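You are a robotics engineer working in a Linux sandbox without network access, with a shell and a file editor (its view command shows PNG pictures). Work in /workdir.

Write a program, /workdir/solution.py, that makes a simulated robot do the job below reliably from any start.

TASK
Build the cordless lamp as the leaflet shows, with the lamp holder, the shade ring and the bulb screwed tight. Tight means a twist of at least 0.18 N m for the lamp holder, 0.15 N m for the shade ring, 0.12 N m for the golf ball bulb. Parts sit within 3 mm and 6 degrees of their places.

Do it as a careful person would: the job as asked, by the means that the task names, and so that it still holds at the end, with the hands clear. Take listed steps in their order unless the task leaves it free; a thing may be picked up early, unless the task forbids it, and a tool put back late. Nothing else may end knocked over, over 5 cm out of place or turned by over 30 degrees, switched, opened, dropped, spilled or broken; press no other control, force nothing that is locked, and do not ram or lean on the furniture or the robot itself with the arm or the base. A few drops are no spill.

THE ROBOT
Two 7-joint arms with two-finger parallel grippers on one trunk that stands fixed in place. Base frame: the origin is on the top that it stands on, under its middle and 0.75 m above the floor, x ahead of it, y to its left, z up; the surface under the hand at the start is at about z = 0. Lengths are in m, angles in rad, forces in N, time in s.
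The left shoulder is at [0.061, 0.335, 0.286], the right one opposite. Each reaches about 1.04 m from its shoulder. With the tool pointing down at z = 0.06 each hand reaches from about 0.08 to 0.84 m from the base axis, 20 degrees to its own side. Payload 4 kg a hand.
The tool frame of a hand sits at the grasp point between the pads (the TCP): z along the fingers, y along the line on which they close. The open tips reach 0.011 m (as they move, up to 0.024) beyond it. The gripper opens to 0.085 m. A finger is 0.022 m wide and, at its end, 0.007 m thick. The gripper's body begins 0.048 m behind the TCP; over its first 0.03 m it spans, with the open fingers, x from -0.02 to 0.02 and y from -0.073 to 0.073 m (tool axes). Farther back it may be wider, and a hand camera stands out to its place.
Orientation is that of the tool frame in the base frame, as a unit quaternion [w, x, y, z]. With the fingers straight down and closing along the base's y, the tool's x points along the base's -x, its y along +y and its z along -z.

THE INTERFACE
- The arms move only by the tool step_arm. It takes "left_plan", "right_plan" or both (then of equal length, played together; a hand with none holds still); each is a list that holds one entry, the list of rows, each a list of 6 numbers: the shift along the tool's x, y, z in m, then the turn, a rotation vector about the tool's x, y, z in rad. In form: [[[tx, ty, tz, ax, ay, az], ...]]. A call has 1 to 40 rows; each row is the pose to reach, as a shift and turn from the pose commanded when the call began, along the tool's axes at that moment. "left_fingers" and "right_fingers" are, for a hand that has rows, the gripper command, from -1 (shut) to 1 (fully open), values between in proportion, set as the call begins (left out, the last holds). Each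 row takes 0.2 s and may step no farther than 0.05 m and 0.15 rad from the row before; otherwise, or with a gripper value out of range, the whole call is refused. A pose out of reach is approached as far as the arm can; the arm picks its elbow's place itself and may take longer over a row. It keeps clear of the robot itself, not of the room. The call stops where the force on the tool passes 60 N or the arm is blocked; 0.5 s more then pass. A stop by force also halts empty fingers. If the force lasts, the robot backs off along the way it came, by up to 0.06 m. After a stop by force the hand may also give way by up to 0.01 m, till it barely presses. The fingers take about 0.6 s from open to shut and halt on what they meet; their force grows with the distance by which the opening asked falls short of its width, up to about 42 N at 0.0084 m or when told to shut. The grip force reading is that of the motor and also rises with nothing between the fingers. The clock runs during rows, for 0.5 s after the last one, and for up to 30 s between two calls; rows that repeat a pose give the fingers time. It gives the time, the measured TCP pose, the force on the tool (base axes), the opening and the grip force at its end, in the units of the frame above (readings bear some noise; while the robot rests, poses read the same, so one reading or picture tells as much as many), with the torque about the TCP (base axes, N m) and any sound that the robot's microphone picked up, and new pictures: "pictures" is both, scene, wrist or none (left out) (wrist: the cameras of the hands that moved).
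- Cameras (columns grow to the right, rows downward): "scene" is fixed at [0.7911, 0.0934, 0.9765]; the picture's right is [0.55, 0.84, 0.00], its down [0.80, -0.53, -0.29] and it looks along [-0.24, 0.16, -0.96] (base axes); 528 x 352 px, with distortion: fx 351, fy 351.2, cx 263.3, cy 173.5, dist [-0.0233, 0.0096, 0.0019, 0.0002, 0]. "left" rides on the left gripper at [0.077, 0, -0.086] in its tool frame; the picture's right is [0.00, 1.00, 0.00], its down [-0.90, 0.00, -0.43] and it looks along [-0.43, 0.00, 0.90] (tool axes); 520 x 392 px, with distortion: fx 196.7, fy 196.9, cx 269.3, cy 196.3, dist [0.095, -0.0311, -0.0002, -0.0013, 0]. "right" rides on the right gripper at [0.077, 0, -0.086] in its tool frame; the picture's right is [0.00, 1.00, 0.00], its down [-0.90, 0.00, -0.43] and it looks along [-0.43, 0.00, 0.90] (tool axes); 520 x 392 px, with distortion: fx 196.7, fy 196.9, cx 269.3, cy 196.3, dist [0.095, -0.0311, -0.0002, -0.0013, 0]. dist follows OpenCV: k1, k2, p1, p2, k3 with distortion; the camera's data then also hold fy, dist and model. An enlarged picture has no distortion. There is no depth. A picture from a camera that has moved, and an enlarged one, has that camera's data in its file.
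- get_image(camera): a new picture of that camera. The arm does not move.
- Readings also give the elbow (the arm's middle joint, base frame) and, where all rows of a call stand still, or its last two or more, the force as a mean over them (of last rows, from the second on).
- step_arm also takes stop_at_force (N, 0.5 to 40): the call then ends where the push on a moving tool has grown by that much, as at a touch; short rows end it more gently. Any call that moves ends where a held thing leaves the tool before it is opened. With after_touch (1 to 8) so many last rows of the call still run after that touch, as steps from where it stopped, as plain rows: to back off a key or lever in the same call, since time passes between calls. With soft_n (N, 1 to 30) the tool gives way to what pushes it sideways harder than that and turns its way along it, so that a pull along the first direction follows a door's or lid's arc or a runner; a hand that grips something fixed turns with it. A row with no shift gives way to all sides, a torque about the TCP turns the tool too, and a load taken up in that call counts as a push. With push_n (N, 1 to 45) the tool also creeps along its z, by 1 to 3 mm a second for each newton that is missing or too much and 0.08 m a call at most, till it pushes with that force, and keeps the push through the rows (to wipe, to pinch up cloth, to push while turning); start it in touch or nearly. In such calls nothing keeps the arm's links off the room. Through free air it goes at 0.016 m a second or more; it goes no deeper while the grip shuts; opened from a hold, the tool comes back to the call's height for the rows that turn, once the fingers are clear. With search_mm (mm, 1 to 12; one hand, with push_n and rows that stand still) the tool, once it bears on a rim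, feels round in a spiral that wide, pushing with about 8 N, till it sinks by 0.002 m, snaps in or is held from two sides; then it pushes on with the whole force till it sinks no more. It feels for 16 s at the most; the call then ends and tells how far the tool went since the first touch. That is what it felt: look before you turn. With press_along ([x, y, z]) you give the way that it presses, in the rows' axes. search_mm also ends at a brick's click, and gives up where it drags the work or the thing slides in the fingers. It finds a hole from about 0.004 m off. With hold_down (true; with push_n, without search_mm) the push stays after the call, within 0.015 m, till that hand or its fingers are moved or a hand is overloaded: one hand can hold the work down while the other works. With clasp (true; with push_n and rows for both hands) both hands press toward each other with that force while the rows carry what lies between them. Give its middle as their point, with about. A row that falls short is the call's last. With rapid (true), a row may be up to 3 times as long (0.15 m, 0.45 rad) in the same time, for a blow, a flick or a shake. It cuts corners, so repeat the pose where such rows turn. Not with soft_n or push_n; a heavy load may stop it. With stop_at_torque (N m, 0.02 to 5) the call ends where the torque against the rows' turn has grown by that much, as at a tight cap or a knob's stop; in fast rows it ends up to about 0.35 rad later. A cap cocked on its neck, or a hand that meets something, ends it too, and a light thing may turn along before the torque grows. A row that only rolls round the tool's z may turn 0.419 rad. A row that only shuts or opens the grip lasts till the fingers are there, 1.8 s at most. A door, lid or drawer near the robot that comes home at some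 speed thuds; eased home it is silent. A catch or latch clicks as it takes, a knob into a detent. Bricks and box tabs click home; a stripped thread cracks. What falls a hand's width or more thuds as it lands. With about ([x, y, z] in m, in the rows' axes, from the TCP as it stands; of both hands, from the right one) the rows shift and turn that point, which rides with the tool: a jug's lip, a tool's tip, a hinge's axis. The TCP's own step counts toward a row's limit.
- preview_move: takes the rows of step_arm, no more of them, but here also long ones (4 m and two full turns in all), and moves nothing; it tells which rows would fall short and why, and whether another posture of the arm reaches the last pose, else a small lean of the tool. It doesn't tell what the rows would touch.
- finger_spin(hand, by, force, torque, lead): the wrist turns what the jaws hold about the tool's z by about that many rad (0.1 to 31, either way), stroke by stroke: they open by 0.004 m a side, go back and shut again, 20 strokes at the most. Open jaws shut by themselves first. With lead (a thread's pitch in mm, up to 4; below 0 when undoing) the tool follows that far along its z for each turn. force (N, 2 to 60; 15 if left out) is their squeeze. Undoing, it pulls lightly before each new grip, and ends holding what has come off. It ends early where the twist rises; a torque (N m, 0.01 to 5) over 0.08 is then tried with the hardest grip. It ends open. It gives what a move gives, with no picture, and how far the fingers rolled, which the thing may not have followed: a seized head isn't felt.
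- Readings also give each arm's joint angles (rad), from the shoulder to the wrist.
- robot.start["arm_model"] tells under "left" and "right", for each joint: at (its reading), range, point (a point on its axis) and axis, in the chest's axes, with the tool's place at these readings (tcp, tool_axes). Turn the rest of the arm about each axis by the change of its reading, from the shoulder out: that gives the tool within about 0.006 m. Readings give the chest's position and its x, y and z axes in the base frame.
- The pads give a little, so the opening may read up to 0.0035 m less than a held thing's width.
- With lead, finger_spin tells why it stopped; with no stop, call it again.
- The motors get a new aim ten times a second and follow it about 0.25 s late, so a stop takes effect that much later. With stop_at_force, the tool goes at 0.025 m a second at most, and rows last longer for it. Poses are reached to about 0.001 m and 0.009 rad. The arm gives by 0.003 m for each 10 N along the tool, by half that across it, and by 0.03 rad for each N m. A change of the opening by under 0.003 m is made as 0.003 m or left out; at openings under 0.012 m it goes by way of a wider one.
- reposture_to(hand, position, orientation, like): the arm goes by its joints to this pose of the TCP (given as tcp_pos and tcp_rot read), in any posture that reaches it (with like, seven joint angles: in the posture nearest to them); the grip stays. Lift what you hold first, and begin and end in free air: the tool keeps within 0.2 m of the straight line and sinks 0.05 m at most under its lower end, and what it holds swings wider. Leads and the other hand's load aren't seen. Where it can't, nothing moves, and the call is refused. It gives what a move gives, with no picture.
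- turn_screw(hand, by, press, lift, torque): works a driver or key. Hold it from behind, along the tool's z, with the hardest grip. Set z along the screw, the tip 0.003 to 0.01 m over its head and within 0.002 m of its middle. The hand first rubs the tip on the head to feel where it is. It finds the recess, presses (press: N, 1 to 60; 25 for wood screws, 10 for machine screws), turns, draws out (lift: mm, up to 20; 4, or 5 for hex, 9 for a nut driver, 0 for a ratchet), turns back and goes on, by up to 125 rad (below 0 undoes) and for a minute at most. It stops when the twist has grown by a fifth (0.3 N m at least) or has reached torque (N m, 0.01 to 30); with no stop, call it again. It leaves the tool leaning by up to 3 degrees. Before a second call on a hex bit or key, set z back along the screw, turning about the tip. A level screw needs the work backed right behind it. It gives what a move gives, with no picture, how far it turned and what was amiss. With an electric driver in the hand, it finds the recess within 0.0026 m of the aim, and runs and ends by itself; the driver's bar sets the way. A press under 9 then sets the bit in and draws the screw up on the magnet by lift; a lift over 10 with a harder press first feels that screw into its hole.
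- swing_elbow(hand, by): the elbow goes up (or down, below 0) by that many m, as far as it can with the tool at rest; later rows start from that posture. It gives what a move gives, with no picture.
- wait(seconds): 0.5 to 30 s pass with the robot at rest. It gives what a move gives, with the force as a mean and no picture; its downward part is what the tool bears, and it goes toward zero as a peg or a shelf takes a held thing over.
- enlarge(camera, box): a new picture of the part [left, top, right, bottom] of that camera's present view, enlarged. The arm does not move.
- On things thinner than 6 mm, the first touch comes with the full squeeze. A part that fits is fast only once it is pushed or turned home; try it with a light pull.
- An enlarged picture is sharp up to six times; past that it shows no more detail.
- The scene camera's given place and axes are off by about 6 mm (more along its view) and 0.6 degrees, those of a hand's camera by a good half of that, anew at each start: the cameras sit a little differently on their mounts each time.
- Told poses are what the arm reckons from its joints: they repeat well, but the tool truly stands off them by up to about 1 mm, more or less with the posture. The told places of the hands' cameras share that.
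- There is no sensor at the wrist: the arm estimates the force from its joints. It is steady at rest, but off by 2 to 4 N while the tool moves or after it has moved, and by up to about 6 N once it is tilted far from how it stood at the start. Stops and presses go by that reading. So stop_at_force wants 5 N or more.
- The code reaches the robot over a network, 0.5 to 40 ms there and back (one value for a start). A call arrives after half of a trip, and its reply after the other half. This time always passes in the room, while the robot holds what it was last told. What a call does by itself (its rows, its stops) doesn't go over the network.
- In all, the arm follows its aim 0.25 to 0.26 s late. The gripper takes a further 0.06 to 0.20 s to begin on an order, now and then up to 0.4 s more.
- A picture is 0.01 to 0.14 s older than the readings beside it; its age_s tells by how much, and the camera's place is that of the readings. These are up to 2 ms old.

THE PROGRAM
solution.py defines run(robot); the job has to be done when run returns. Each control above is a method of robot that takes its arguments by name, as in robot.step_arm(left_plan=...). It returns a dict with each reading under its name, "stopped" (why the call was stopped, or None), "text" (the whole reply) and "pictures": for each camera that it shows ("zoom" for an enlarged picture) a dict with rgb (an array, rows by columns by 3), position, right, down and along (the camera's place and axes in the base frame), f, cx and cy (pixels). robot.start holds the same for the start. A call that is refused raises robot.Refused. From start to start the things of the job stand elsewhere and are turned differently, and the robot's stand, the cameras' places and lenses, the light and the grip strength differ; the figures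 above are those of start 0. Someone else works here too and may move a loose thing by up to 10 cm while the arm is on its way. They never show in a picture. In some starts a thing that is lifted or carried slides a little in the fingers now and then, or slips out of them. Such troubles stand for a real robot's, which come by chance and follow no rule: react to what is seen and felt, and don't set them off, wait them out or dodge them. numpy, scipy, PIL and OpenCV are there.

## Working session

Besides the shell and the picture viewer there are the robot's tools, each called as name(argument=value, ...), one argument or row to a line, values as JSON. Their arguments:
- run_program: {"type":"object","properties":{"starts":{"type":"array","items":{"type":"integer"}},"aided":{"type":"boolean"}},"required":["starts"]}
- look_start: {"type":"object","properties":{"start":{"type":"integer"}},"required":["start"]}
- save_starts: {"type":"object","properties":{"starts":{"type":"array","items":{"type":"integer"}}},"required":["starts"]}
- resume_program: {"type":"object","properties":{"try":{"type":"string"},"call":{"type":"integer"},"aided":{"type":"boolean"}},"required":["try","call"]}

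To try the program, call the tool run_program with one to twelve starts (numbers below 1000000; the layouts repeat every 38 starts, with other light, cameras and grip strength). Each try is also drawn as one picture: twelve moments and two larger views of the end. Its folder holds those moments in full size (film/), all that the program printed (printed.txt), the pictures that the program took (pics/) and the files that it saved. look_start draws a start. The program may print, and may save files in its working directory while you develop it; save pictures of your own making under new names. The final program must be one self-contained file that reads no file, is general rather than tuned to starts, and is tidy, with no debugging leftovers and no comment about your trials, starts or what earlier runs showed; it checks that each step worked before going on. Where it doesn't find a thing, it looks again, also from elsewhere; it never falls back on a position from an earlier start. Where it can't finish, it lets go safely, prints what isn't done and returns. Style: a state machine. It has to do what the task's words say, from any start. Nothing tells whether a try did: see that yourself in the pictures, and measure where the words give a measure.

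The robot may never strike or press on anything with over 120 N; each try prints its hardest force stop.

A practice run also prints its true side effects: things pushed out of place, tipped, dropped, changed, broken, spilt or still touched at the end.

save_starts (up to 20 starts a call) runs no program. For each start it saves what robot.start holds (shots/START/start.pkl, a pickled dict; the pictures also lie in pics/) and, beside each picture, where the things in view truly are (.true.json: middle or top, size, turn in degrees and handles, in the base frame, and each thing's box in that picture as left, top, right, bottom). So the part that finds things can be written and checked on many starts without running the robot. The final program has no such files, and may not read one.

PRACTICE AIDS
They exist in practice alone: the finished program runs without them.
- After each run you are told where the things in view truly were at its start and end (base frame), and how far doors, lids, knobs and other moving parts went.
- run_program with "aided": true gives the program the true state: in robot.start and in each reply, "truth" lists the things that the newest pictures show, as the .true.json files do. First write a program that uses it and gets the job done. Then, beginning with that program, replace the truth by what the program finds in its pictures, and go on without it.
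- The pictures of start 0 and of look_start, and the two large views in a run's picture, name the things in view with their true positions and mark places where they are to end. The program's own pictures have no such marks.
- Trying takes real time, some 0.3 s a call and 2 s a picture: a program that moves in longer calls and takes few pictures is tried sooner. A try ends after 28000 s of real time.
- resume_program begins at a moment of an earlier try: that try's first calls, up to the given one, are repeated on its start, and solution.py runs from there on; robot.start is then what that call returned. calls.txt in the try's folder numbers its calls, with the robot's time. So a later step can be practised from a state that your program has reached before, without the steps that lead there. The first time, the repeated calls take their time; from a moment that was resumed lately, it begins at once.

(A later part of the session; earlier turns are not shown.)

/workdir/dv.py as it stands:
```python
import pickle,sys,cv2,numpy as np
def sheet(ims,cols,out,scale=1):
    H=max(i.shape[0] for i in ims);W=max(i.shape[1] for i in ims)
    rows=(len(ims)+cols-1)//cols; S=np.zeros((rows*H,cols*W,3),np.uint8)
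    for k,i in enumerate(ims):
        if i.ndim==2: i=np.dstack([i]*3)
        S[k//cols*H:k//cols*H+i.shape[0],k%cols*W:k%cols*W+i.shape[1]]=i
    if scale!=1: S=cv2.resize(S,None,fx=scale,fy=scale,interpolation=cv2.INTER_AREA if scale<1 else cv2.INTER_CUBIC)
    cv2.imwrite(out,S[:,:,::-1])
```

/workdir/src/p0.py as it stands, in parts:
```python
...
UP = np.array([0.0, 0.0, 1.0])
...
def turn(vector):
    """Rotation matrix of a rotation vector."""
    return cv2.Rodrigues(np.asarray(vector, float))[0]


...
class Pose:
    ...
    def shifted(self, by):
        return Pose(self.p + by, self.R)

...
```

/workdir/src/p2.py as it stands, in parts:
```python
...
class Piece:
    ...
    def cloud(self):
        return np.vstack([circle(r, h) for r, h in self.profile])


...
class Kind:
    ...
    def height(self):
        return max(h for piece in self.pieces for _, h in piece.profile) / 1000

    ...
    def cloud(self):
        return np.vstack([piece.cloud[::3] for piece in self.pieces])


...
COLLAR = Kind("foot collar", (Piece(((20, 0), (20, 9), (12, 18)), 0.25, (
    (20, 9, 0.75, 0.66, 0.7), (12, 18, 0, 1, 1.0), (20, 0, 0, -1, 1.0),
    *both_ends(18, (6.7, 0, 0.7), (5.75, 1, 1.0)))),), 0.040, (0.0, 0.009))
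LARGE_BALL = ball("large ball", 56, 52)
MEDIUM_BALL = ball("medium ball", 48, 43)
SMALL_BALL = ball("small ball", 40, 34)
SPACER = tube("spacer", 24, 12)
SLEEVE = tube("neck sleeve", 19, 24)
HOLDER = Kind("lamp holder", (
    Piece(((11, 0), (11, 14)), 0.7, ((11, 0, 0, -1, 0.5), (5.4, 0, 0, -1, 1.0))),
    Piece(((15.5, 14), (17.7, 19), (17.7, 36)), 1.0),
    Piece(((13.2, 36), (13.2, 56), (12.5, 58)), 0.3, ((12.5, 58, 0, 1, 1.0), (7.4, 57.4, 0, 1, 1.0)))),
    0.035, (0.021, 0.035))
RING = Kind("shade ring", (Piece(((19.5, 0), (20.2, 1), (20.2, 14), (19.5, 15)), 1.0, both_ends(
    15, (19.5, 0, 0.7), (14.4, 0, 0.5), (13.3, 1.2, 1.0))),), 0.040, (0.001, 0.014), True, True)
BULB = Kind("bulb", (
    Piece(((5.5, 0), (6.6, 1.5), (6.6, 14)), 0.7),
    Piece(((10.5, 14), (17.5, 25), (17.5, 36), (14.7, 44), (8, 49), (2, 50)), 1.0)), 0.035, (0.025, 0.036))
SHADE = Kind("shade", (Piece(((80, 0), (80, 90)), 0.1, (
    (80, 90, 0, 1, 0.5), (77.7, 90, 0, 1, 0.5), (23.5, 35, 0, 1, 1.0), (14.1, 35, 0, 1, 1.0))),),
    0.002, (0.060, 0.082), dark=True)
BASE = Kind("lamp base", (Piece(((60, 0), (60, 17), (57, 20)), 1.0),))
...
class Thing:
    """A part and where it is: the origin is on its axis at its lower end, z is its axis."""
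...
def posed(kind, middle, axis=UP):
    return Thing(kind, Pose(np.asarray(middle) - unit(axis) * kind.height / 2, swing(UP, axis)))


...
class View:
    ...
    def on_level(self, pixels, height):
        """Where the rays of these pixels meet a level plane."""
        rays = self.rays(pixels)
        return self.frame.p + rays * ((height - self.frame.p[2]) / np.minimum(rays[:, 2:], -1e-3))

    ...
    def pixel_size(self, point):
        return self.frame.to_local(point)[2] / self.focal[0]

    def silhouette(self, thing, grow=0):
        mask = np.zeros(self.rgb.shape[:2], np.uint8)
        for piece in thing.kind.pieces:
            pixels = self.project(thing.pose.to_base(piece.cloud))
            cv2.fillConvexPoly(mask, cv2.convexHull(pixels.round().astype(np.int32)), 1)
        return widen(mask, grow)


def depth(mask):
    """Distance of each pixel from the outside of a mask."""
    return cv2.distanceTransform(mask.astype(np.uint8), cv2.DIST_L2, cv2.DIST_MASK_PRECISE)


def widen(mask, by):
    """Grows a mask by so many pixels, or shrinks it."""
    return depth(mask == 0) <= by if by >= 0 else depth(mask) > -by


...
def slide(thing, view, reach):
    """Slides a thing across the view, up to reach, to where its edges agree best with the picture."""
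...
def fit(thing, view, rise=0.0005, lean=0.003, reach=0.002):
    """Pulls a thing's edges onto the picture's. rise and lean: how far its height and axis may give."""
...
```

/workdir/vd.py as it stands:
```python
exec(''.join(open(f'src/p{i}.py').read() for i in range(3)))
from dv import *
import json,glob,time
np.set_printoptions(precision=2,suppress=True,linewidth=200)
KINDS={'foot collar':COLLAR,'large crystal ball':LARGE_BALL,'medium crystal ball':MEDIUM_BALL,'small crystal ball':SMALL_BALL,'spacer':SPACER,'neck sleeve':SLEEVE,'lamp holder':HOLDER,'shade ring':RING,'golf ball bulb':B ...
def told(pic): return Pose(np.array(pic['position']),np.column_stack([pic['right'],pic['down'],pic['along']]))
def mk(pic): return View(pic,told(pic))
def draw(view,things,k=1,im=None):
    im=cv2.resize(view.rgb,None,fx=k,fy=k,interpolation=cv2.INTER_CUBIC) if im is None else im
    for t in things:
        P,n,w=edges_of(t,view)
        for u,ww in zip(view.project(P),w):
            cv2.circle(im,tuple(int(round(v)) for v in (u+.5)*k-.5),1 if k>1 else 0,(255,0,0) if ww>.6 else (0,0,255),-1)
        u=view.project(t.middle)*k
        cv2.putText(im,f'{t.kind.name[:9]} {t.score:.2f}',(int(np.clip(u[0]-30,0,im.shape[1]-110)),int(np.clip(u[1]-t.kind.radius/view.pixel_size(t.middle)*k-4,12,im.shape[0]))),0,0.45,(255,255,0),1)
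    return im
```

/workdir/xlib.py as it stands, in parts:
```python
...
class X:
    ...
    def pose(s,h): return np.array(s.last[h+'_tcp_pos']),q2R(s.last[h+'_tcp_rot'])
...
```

View /workdir/v/a.png

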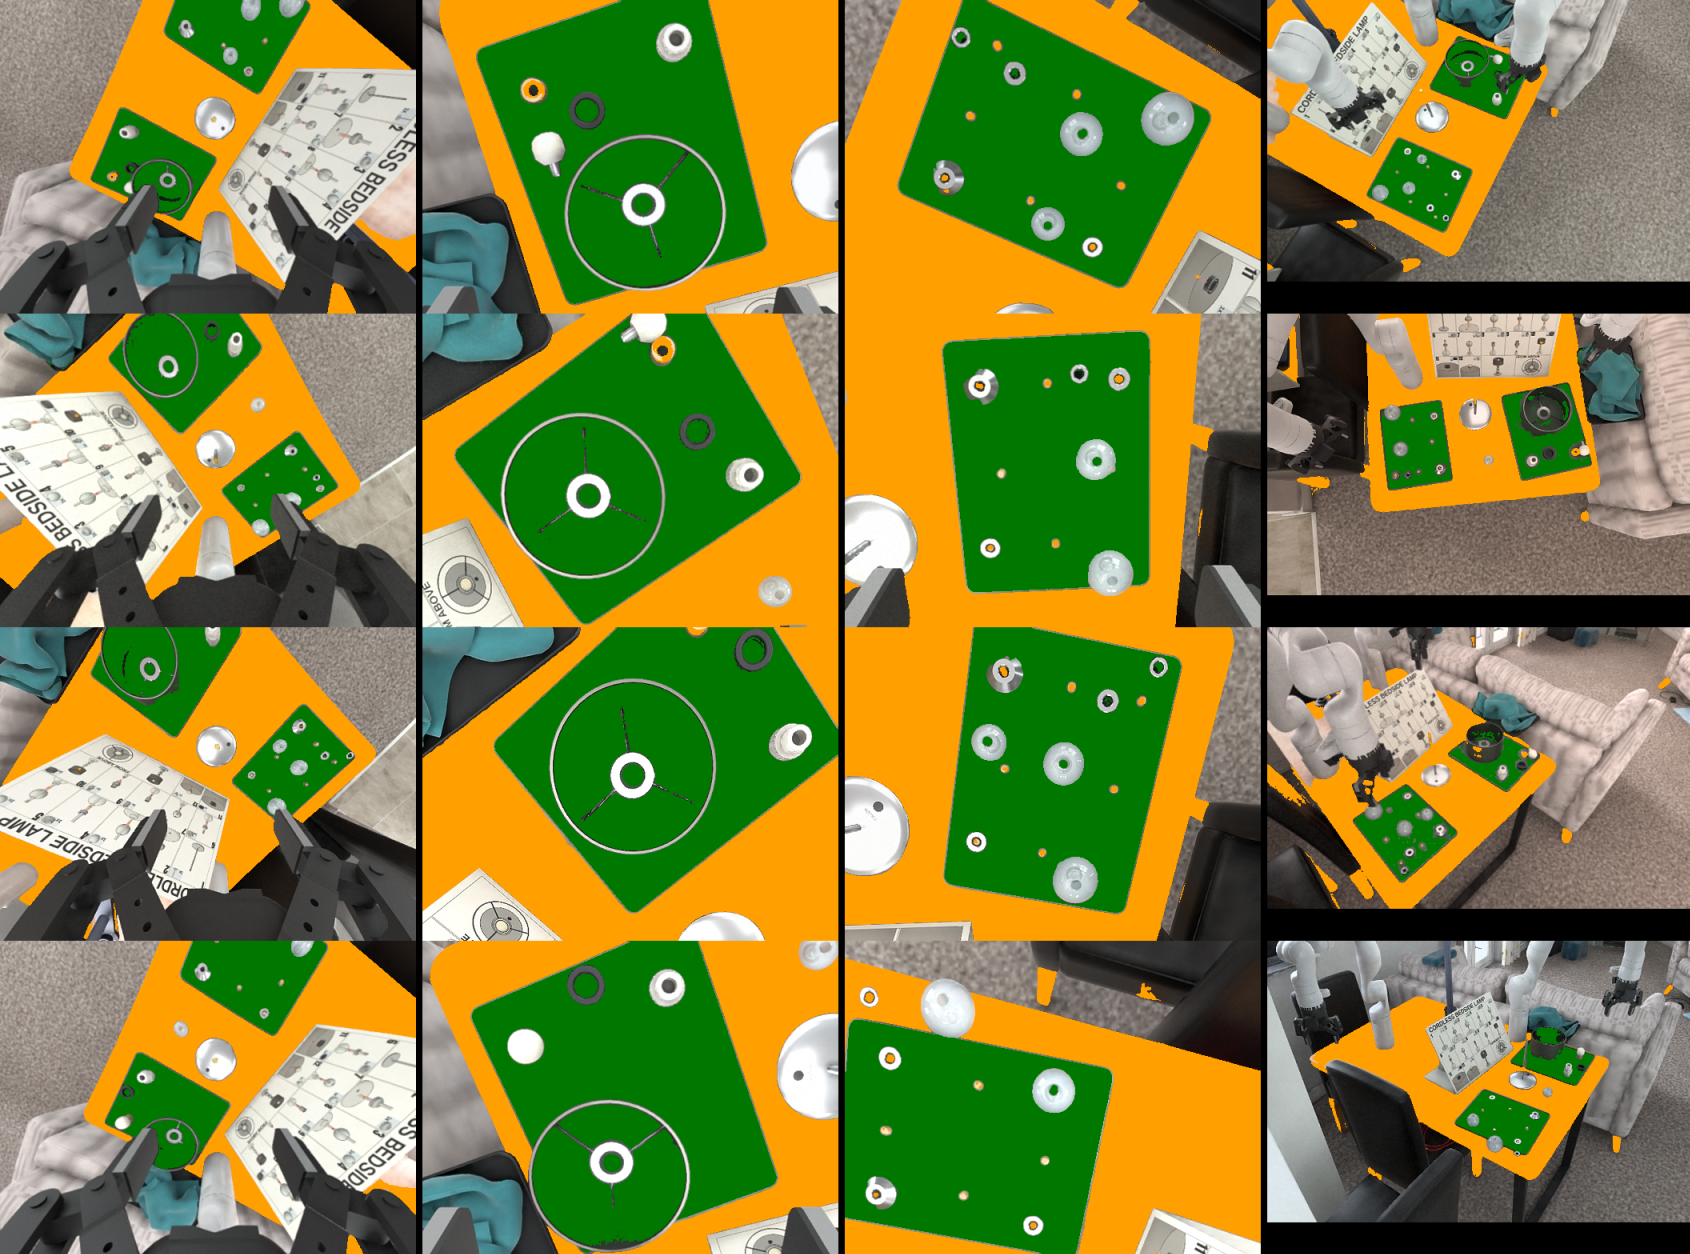

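```bash
cd /workdir && cat >> src/p2.py <<'E'


def around(count, lean):
    """Directions that lean so far from the vertical, all round."""
    return [turn(UP * 2 * math.pi * i / count) @ [math.sin(lean), 0.0, math.cos(lean)] for i in range(count)]


def resting(kind, spot, axis):
    """A thing with its middle over spot and its lowest point at spot's height."""
    thing = posed(kind, spot, axis)
    return Thing(kind, thing.pose.shifted(UP * (spot[2] - thing.cloud()[:, 2].min())))


def stances(kind, toppled):
    """The axes with which a part may be met."""
    if kind is BULB:
        return [UP] + around(16, math.pi / 2)
    if not toppled or kind in (SHADE, BASE):
        return [UP]
    if kind.two_way:
        return [UP] + around(16, math.pi / 2)[:8] + around(8, 0.4) + around(12, 0.8)
    return [UP, -UP] + around(16, math.pi / 2)


def best_fit(guesses, view, reach, rise, lean):
    """Fits the first guess and the likeliest others. Another has to do clearly better than the first."""
    first, *others = (slide(guess, view, reach) for guess in guesses)
    best = fit(first, view, rise, lean)
    bar = best.score + 0.04
    for guess in sorted(others, key=lambda thing: -thing.score)[:3]:
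        guess = fit(guess, view, rise, max(lean, 0.2))
        if guess.score > bar:
            best, bar = guess, guess.score
    return best


def plausible(thing, view):
    """From 0 to 1: the thing stands free on wood or tray, and is as dark or as bright as its kind."""
    if thing.kind is SHADE:
        return 1.0
    size = view.pixel_size(thing.middle)
    ground = view.wood | view.green
    inside = view.silhouette(thing)
    halo = widen(inside, 0.006 / size) & ~widen(inside, 0.002 / size)
    if not (inside & ~ground).any() or not (halo & ground).any():
        return 0.0
    bright = np.percentile(view.light[inside & ~ground], 80) > 0.9 * np.median(view.light[ground])
    return min(1.0, 0.35 + 0.8 * ground[halo].mean()) * (0.5 if bright == thing.kind.dark else 1.0)


def spots(view, size):
    """Middles and half widths of whatever on the table is neither wood nor tray."""
    ground = view.wood | view.green
    table = np.zeros(ground.shape, np.uint8)
    solid = cv2.findNonZero(widen(ground, -0.012 / size).astype(np.uint8))
    if solid is None:
        return []
    cv2.fillConvexPoly(table, cv2.convexHull(solid), 1)
    other = widen(widen(~ground & widen(table, 0.03 / size), 0.003 / size), -0.003 / size)
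    _, labels, stats, _ = cv2.connectedComponentsWithStats((~other).astype(np.uint8), connectivity=4)
    other |= (stats[:, cv2.CC_STAT_AREA] < (0.034 / size) ** 2)[labels]
    deep = cv2.GaussianBlur(depth(np.pad(other, 1))[1:-1, 1:-1], (0, 0), 1.0) * size
    peaks = (deep == cv2.dilate(deep, np.ones((9, 9)))) & (deep > 0.0045) & (deep < 0.075)
    found = []
    for y, x in sorted(zip(*np.nonzero(peaks)), key=lambda at: -deep[at]):
        if all(np.hypot(x - u, y - v) * size > max(half, 0.012) for (u, v), half in found):
            found.append(((x, y), deep[y, x]))
    return found


def recognise(view, kinds, toppled=False):
    """The things of these kinds that a view from above shows, likeliest first."""
    size = view.pixel_size(view.on_level(view.size / 2, 0.02)[0])
    found = []
    for pixel, half in spots(view, size):
        for kind in kinds:
            expected = 0.0235 if kind is SHADE else kind.radius
            if not 0.5 * min(expected, kind.height) < half < 1.35 * expected + 0.004:
                continue
            spot = view.on_level(pixel, 0.003 + min(kind.height / 2, 0.035))[0] * [1, 1, 0] + UP * 0.003
            thing = best_fit([resting(kind, spot, axis) for axis in stances(kind, toppled)],
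                             view, 0.014, 0.002, 0.03)
            if thing.score > 0.3:
                thing.score *= plausible(thing, view)
                found.append(thing)
    return apart(sorted((thing for thing in found if thing.score > 0.42), key=lambda thing: -thing.score))


def overlap(a, b):
    return np.linalg.norm((a.middle - b.middle)[:2]) < 0.75 * (a.kind.radius + b.kind.radius)


def apart(things):
    """Drops each thing that would stand inside an earlier one."""
    kept = []
    for thing in things:
        if not any(overlap(thing, other) for other in kept):
            kept.append(thing)
    return kept
E
cat > t6.py <<'E'
from vd import *
ims=[]
ALL=[COLLAR,LARGE_BALL,MEDIUM_BALL,SMALL_BALL,SPACER,SLEEVE,HOLDER,RING,BULB,SHADE,BASE]
keep=apart
def apart(t):
    k=keep(t)
    for a in k: a.rival=max([(round(b.score,2),b.kind.name) for b in t if overlap(a,b) and b.kind is not a.kind],default=None)
    return k
import vd; vd.apart=apart
for s in (0,12,21,19):
    D=pickle.load(open(f'runs/017_start{s}/data.pkl','rb'))
    for k in ('wide_lamp base','tile_lamp base','tile_lamp shade tray','tile_lamp stem tray'):
        v=mk(D[k]['pic']); t0=time.time(); f=recognise(v,ALL if 'tile' in k else [BASE]); ims.append(draw(v,f))
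        print(s,k,round(time.time()-t0,1),[(t.kind.name,round(t.score,2),t.rival) for t in f])
sheet(ims,4,'v/a.png')
E
python3 t6.py
```

```text
0 wide_lamp base 0.3 [('lamp base', 0.87, None)]
0 tile_lamp base 4.3 [('spacer', 0.87, (0.63, 'foot collar')), ('lamp base', 0.84, None), ('bulb', 0.44, None)]
0 tile_lamp shade tray 4.8 [('shade', 0.98, (0.83, 'medium ball')), ('bulb', 0.97, (0.92, 'lamp holder')), ('bulb', 0.86, (0.51, 'lamp holder')), ('spacer', np.float64(0.82), (0.69, 'foot collar')), ('shade ring', 0.69, (0.43, 'shade'))]
0 tile_lamp stem tray 3.9 [('small ball', 0.98, (0.91, 'bulb')), ('spacer', 0.97, (0.82, 'neck sleeve')), ('large ball', 0.97, (np.float64(0.47), 'medium ball')), ('medium ball', 0.97, (np.float64(0.63), 'small ball')), ('spacer', 0.9, (0.66, 'foot collar')), ('neck sleeve', 0.86, (0.71, 'spacer')), ('bulb', 0.78, (0.76, 'foot collar')), ('neck sleeve', 0.63, None), ('neck sleeve', 0.62, None), ('neck sleeve', 0.61, None), ('neck sleeve', 0.61, None), ('neck sleeve', 0.56, None)]
12 wide_lamp base 0.3 [('lamp base', np.float64(0.7), None)]
12 tile_lamp base 4.7 [('spacer', 0.83, (0.59, 'foot collar')), ('bulb', 0.78, (0.76, 'small ball')), ('lamp base', 0.7, None), ('foot collar', 0.5, (0.46, 'small ball')), ('neck sleeve', 0.45, None)]
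12 tile_lamp shade tray 6.0 [('shade', 0.98, (0.79, 'medium ball')), ('lamp holder', 0.87, (0.87, 'bulb')), ('small ball', 0.8, (0.78, 'bulb')), ('spacer', np.float64(0.73), (np.float64(0.62), 'neck sleeve')), ('shade ring', 0.68, None), ('bulb', 0.53, None)]
12 tile_lamp stem tray 4.8 [('spacer', 0.94, (0.71, 'neck sleeve')), ('medium ball', 0.92, (np.float64(0.57), 'small ball')), ('large ball', 0.91, (np.float64(0.52), 'medium ball')), ('spacer', 0.9, (0.6, 'foot collar')), ('neck sleeve', 0.9, (0.65, 'spacer')), ('foot collar', 0.77, (0.67, 'small ball')), ('neck sleeve', 0.51, None), ('neck sleeve', 0.49, None), ('neck sleeve', 0.45, None)]
21 wide_lamp base 0.3 [('lamp base', 0.71, None)]
21 tile_lamp base 3.5 [('small ball', 0.96, (0.93, 'bulb')), ('spacer', 0.91, (0.69, 'foot collar')), ('lamp base', 0.81, None), ('neck sleeve', 0.56, None), ('large ball', 0.56, None), ('bulb', 0.45, None)]
21 tile_lamp shade tray 4.0 [('shade', 0.99, (0.78, 'medium ball')), ('lamp holder', 0.88, (0.85, 'bulb')), ('shade ring', 0.84, None)]
21 tile_lamp stem tray 6.3 [('small ball', 0.97, (0.89, 'bulb')), ('large ball', 0.97, (np.float64(0.62), 'medium ball')), ('medium ball', 0.96, (np.float64(0.63), 'small ball')), ('spacer', 0.96, (0.73, 'neck sleeve')), ('spacer', 0.93, (0.66, 'foot collar')), ('neck sleeve', 0.88, (0.66, 'spacer')), ('foot collar', 0.77, (0.72, 'small ball')), ('neck sleeve', 0.59, None), ('neck sleeve', 0.56, None), ('neck sleeve', 0.55, None), ('neck sleeve', 0.52, None), ('lamp base', 0.51, None)]
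19 wide_lamp base 0.3 [('lamp base', 0.89, None)]
19 tile_lamp base 4.3 [('small ball', 0.93, (0.91, 'bulb')), ('lamp base', 0.92, None), ('lamp holder', 0.91, (np.float64(0.79), 'bulb')), ('spacer', 0.84, (0.65, 'foot collar'))]
19 tile_lamp shade tray 5.5 [('bulb', 0.99, (0.76, 'small ball')), ('bulb', 0.96, (0.9, 'lamp holder')), ('shade', 0.96, (0.81, 'medium ball')), ('shade ring', 0.73, None), ('small ball', 0.53, (0.5, 'bulb'))]
19 tile_lamp stem tray 5.1 [('medium ball', 0.97, (np.float64(0.55), 'small ball')), ('spacer', 0.95, (0.71, 'foot collar')), ('spacer', 0.94, (0.69, 'foot collar')), ('neck sleeve', 0.88, (0.72, 'spacer')), ('small ball', 0.77, (0.77, 'foot collar')), ('large ball', np.float64(0.75), None), ('neck sleeve', 0.63, None), ('neck sleeve', 0.61, None), ('neck sleeve', 0.59, None)]
```

View /workdir/v/a.png

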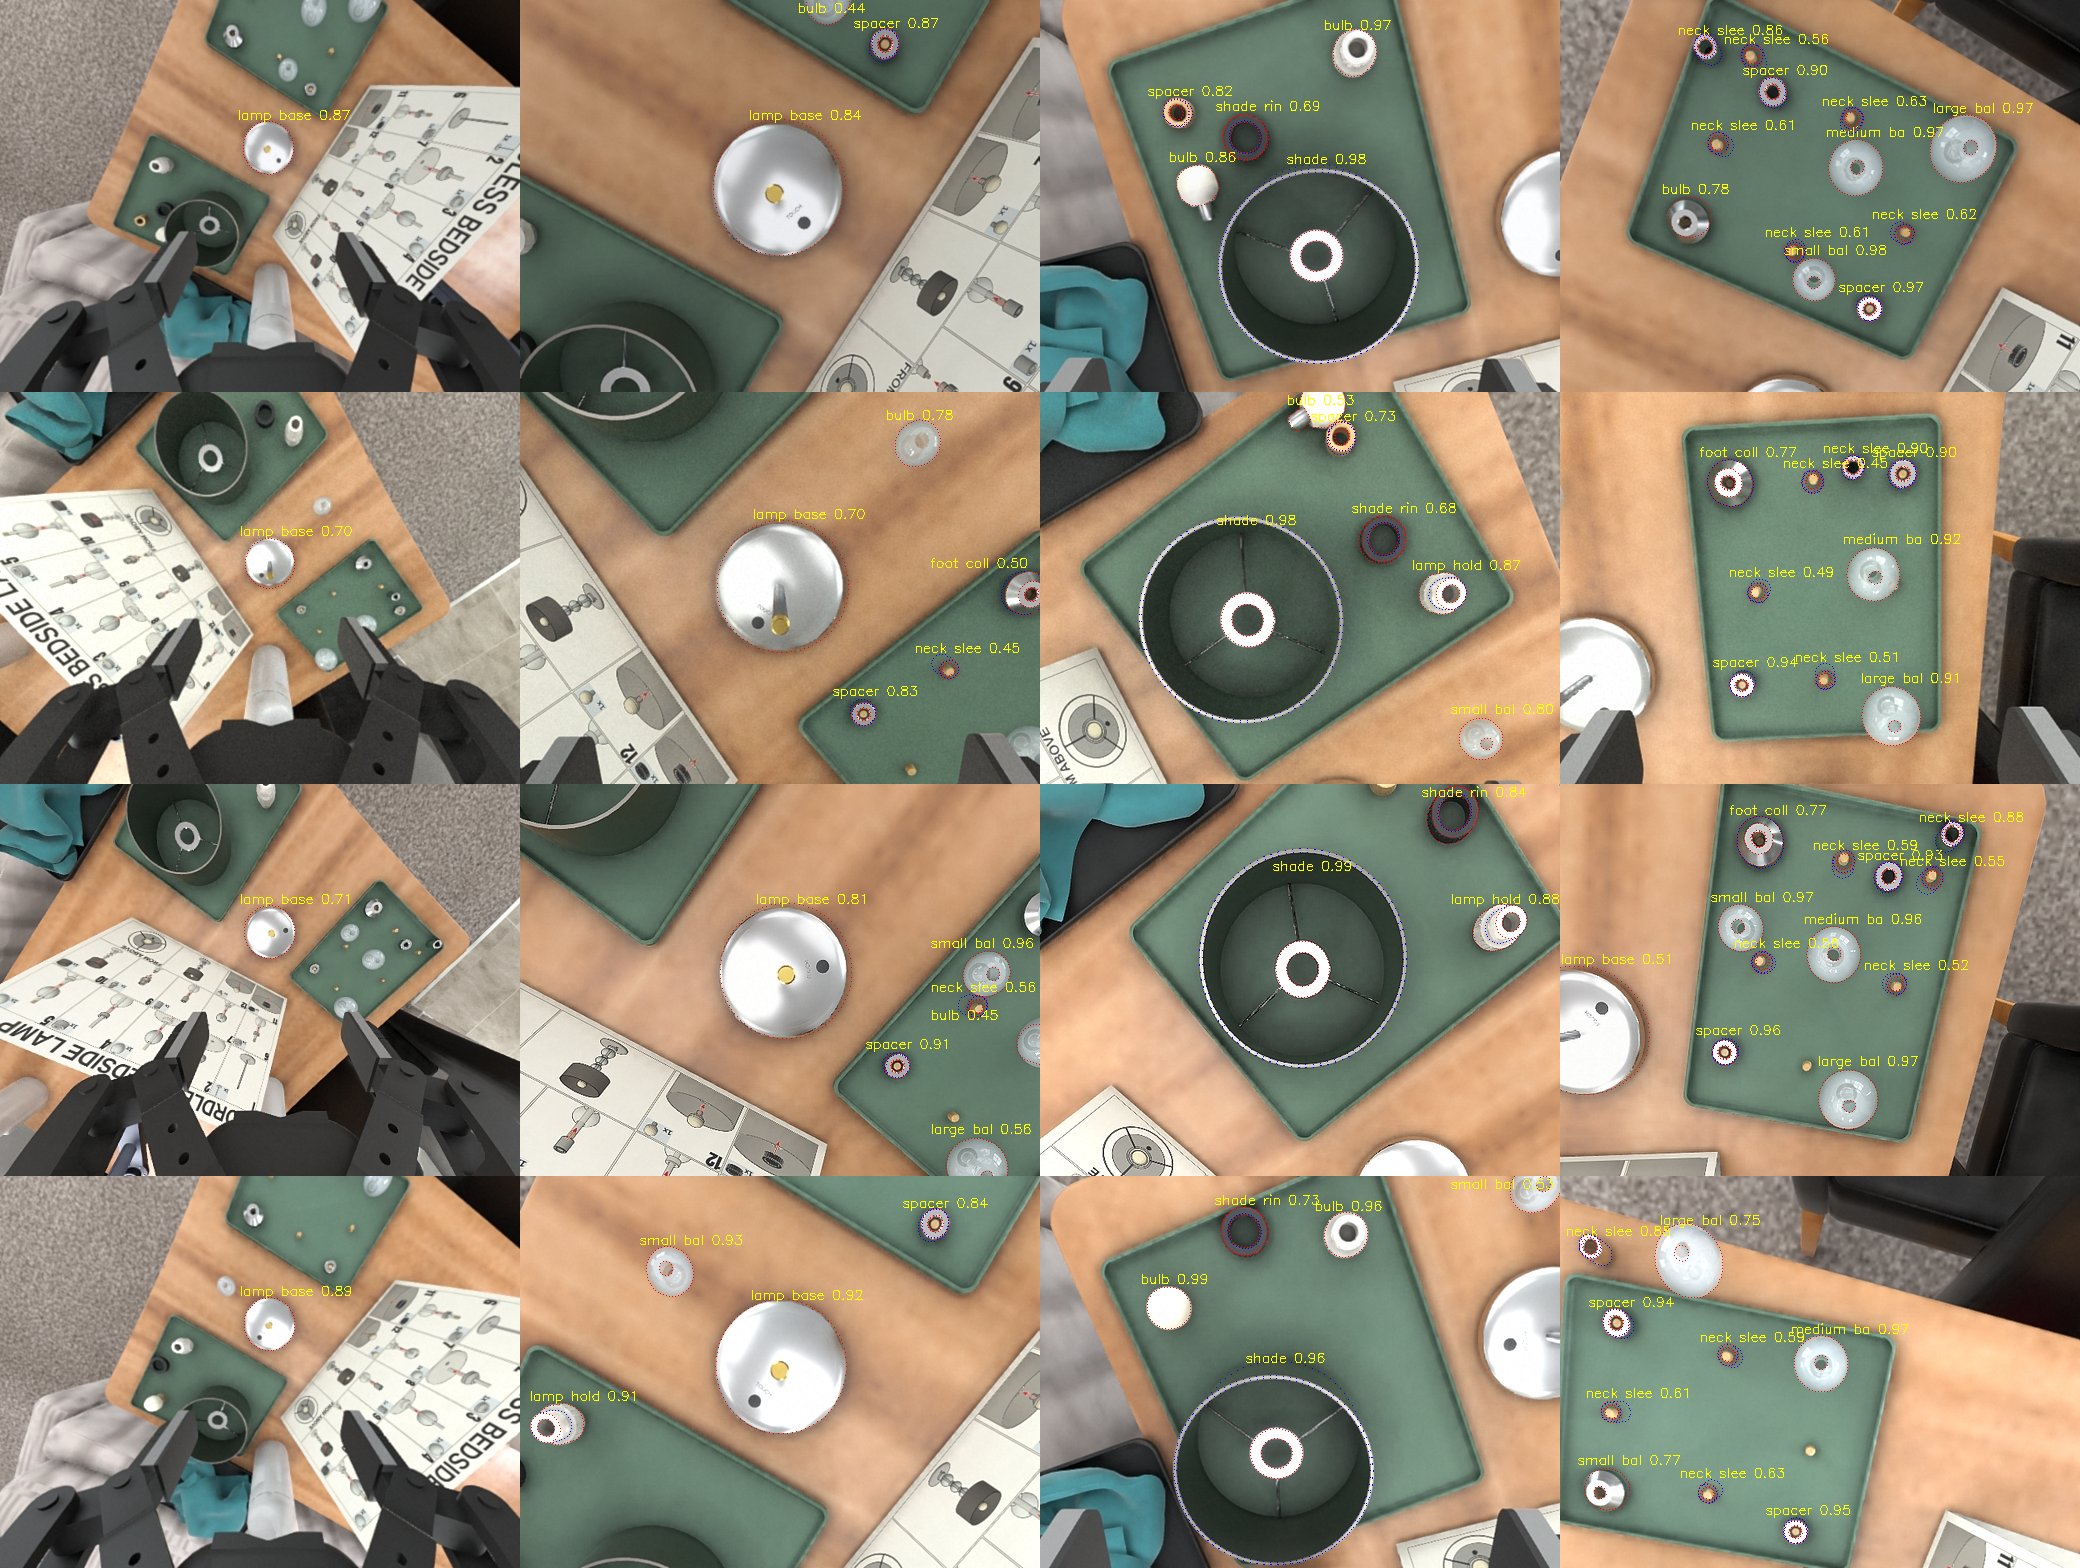

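```bash
cd /workdir && ls && wc -l src/*.py && cat src/p0.py src/p1.py
```

```text
dv.py
mont.py
old
pics
runs
shots
solution.py
src
start0
t1.py
t2.py
t3.py
t4.py
t5.py
t6.py
v
vd.py
x1.py
xlib.py
   72 src/p0.py
  145 src/p1.py
  393 src/p2.py
  610 total
import math
from dataclasses import dataclass
from functools import cached_property, lru_cache

import cv2
import numpy as np
from scipy.optimize import least_squares
from scipy.spatial.transform import Rotation

UP = np.array([0.0, 0.0, 1.0])
FULL_OPEN = 0.085


# ---------------------------------------------------------------- geometry

def turn(vector):
    """Rotation matrix of a rotation vector."""
    return cv2.Rodrigues(np.asarray(vector, float))[0]


def rotvec(matrix):
    return Rotation.from_matrix(matrix).as_rotvec()


def unit(vector):
    vector = np.asarray(vector, float)
    return vector / np.maximum(np.linalg.norm(vector, axis=-1, keepdims=True), 1e-12)


def angle_between(a, b):
    return math.acos(np.clip(unit(a) @ unit(b), -1.0, 1.0))


def swing(a, b):
    """The smallest rotation that takes direction a to direction b."""
    normal = np.cross(a, b)
    if np.linalg.norm(normal) < 1e-9:
        normal = np.cross(a, [0.6, 0.8, 0.0])
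    return turn(unit(normal) * angle_between(a, b))


def bearing(vector):
    return math.atan2(vector[1], vector[0])


def wrap(angle):
    return (angle + math.pi) % (2 * math.pi) - math.pi


def tool_axes(heading, tilt=0.0):
    """Fingers down, then leaned by tilt toward heading, with the camera on that side."""
    return turn(UP * heading) @ turn([0.0, -tilt, 0.0]) @ np.diag([1.0, -1.0, -1.0])


@dataclass(frozen=True)
class Pose:
    """A frame in the base frame: origin p and axes R."""
    p: np.ndarray
    R: np.ndarray

    def shifted(self, by):
        return Pose(self.p + by, self.R)

    def to_base(self, points):
        return points @ self.R.T + self.p

    def to_local(self, points):
        return (points - self.p) @ self.R

    def toward(self, other, share):
        return Pose(self.p + share * (other.p - self.p),
                    self.R @ turn(share * rotvec(self.R.T @ other.R)))


# -------------------------------------------------------------------- arms

class Chain:
    """Kinematics of one arm, for many postures at once."""

    def __init__(self, start, side):
        model = start["arm_model"][side]
        chest = Pose(np.array(start["chest position"]), np.array(start["chest axes"]).T)
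        self.zero = np.array(model["at"])
        self.limits = np.array(model["range"])
        self.points = chest.to_base(np.array(model["point"]))
        self.axes = unit(np.array(model["axis"]) @ chest.R.T)
        self.skew = np.cross(np.eye(3), self.axes[:, None, :])
        self.tool = Pose(chest.to_base(np.array(model["tcp"])), chest.R @ np.array(model["tool_axes"]).T)
        self.shoulder, elbow, wrist = self.points[[1, 3, 5]]
        self.upper = np.linalg.norm(elbow - self.shoulder)
        self.fore = np.linalg.norm(wrist - elbow)
        self.hand = np.linalg.norm(self.tool.p - wrist)
        bent = self.forward(np.array([[0.0, 1.0, 0.0, 1.0, 0.0, 1.0, 0.0]]))
        self.zero_heading = bearing(bent[0][0] - self.shoulder)

    def forward(self, q):
        """Tool positions, tool axes, joint points and joint axes."""
        change = (q - self.zero)[:, :, None, None]
        turns = np.eye(3) + np.sin(change) * self.skew + (1 - np.cos(change)) * (self.skew @ self.skew)
        R, t = np.tile(np.eye(3), (len(q), 1, 1)), np.zeros((len(q), 3))
        points, axes = [], []
        for i, (point, axis) in enumerate(zip(self.points, self.axes)):
            points.append(R @ point + t)
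            axes.append(R @ axis)
            R = R @ turns[:, i]
            t = points[-1] - R @ point
        return R @ self.tool.p + t, R @ self.tool.R, np.stack(points, 1), np.stack(axes, 1)

    def refine(self, q, p, R, steps, pull):
        """Damped Newton steps toward tool poses; spare freedom eases the twisting joints."""
        for _ in range(steps):
            at, axes_at, points, axes = self.forward(q)
            error = np.hstack([p - at, 0.3 * rotvec(R @ axes_at.transpose(0, 2, 1))])
            J = np.concatenate([np.cross(axes, at[:, None] - points), 0.3 * axes], 2).transpose(0, 2, 1)
            inverse = J.transpose(0, 2, 1) @ np.linalg.inv(J @ J.transpose(0, 2, 1) + 1e-5 * np.eye(6))
            ease = -pull * q * [0, 0, 1.0, 0, 0.1, 0, 0]
            step = (inverse @ (error[..., None] - J @ ease[..., None]))[..., 0] + ease
            q = q + step * np.minimum(1.0, 0.4 / np.maximum(abs(step).max(1, keepdims=True), 1e-9))
        at, axes_at = self.forward(q)[:2]
        miss = np.linalg.norm(p - at, axis=1) + 0.3 * np.linalg.norm(rotvec(R @ axes_at.transpose(0, 2, 1)), axis=1)
        return q, miss

    def margin(self, q):
        """Distance from the nearest joint limit."""
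        return np.minimum(q - self.limits[:, 0], self.limits[:, 1] - q).min(-1)

    def solve(self, poses):
        """Elbow-up postures for tool poses, and their margins (negative: out of reach)."""
        p, R = np.array([pose.p for pose in poses]), np.array([pose.R for pose in poses])
        wrist = p - self.hand * R[:, :, 2] - self.shoulder
        span = np.linalg.norm(wrist, axis=1)
        heading = np.arctan2(wrist[:, 1], wrist[:, 0])
        outward = np.stack([np.cos(heading), np.sin(heading), 0 * heading], 1)
        cosine = (span ** 2 - self.upper ** 2 - self.fore ** 2) / (2 * self.upper * self.fore)
        q = np.zeros((len(p), 7))
        q[:, 0] = wrap(heading - self.zero_heading) * self.axes[0, 2]
        q[:, 3] = np.arccos(np.clip(cosine, -0.9, 0.99))
        q[:, 1] = np.arccos(wrist[:, 2] / span) - np.arctan2(
            self.fore * np.sin(q[:, 3]), self.upper + self.fore * np.cos(q[:, 3]))
        q[:, 5] = math.pi - np.arctan2((R[:, :, 2] * outward).sum(1), -R[:, 2, 2]) - q[:, 1] - q[:, 3]
        _, straight, _, axes = self.forward(q)
        rolled = straight.transpose(0, 2, 1) @ R
        q[:, 6] = np.arctan2(rolled[:, 1, 0] - rolled[:, 0, 1], rolled[:, 0, 0] + rolled[:, 1, 1]) \
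            * np.sign((axes[:, 6] * straight[:, :, 2]).sum(1))
        q, _ = self.refine(q, p, R, 14, 0.4)
        q, miss = self.refine(q, p, R, 3, 0.0)
        q = wrap(q)
        return q, np.where(miss < 0.001, self.margin(q), -1.0)


class Arm:
    """One arm: keeps the last readings and the commanded pose, and turns poses into rows."""

    def __init__(self, robot, side):
        self.robot, self.side = robot, side
        self.chain = Chain(robot.start, side)
        self.read(robot.start)
        self.aim = self.pose

    def read(self, reply):
        side = self.side
        w, x, y, z = reply[side + "_tcp_rot"]
        self.pose = Pose(np.array(reply[side + "_tcp_pos"]), Rotation.from_quat([x, y, z, w]).as_matrix())
        self.q = np.array(reply[side + "_joint angles"])
        self.width = reply[side + "_grip_width"]
        self.squeeze = reply[side + "_grasp_force"]
        self.force = np.array(reply[side + "_contact_force"])
        self.moment = np.array(reply[side + "_moment"])
        self.text = reply["text"]
        self.stopped = reply["stopped"]

    def step(self, poses, width=None, **options):
        """One call through the given poses, a row each. True if it ran to its end."""
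        rows = [[*map(float, self.aim.to_local(pose.p)), *map(float, rotvec(self.aim.R.T @ pose.R))]
                for pose in poses]
        return self.send(rows, poses[-1], width, **options)

    def send(self, rows, end, width=None, **options):
        options[self.side + "_plan"] = [rows]
        if width is not None:
            options[self.side + "_fingers"] = float(np.clip(2 * width / FULL_OPEN - 1, -1, 1))
        self.read(self.robot.step_arm(pictures="none", **options))
        done = not self.stopped and "out of reach" not in self.text
        self.aim = end if done else self.pose
        return done

    def follow(self, poses, stride=0.045, settle=0, **options):
        """Goes through the poses on straight legs. True if it got there."""
        rows, last = [], self.aim
        for pose in poses:
            count = max(np.linalg.norm(pose.p - last.p) / stride,
                        np.linalg.norm(rotvec(last.R.T @ pose.R)) / 0.14)
            count = max(1, math.ceil(count - 1e-6))
            rows += [last.toward(pose, (i + 1) / count) for i in range(count)]
            last = pose
        rows += [last] * settle
        while rows:
            count = 1
            while count < min(len(rows), 40) and np.linalg.norm(rotvec(self.aim.R.T @ rows[count].R)) < 2.8:
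                count += 1
            if not self.step(rows[:count], **options):
                return False
            rows = rows[count:]
        return True

    def grip(self, width, rows=3):
        return self.step([self.aim] * rows, width)

    def reposture(self, pose, q):
        x, y, z, w = map(float, Rotation.from_matrix(pose.R).as_quat())
        self.read(self.robot.reposture_to(hand=self.side, position=pose.p.tolist(),
                                          orientation=[w, x, y, z], like=q.tolist()))
        self.aim = self.pose if self.stopped else pose
        return not self.stopped

    def picture(self):
        return self.robot.get_image(camera=self.side)["pictures"][self.side]
```

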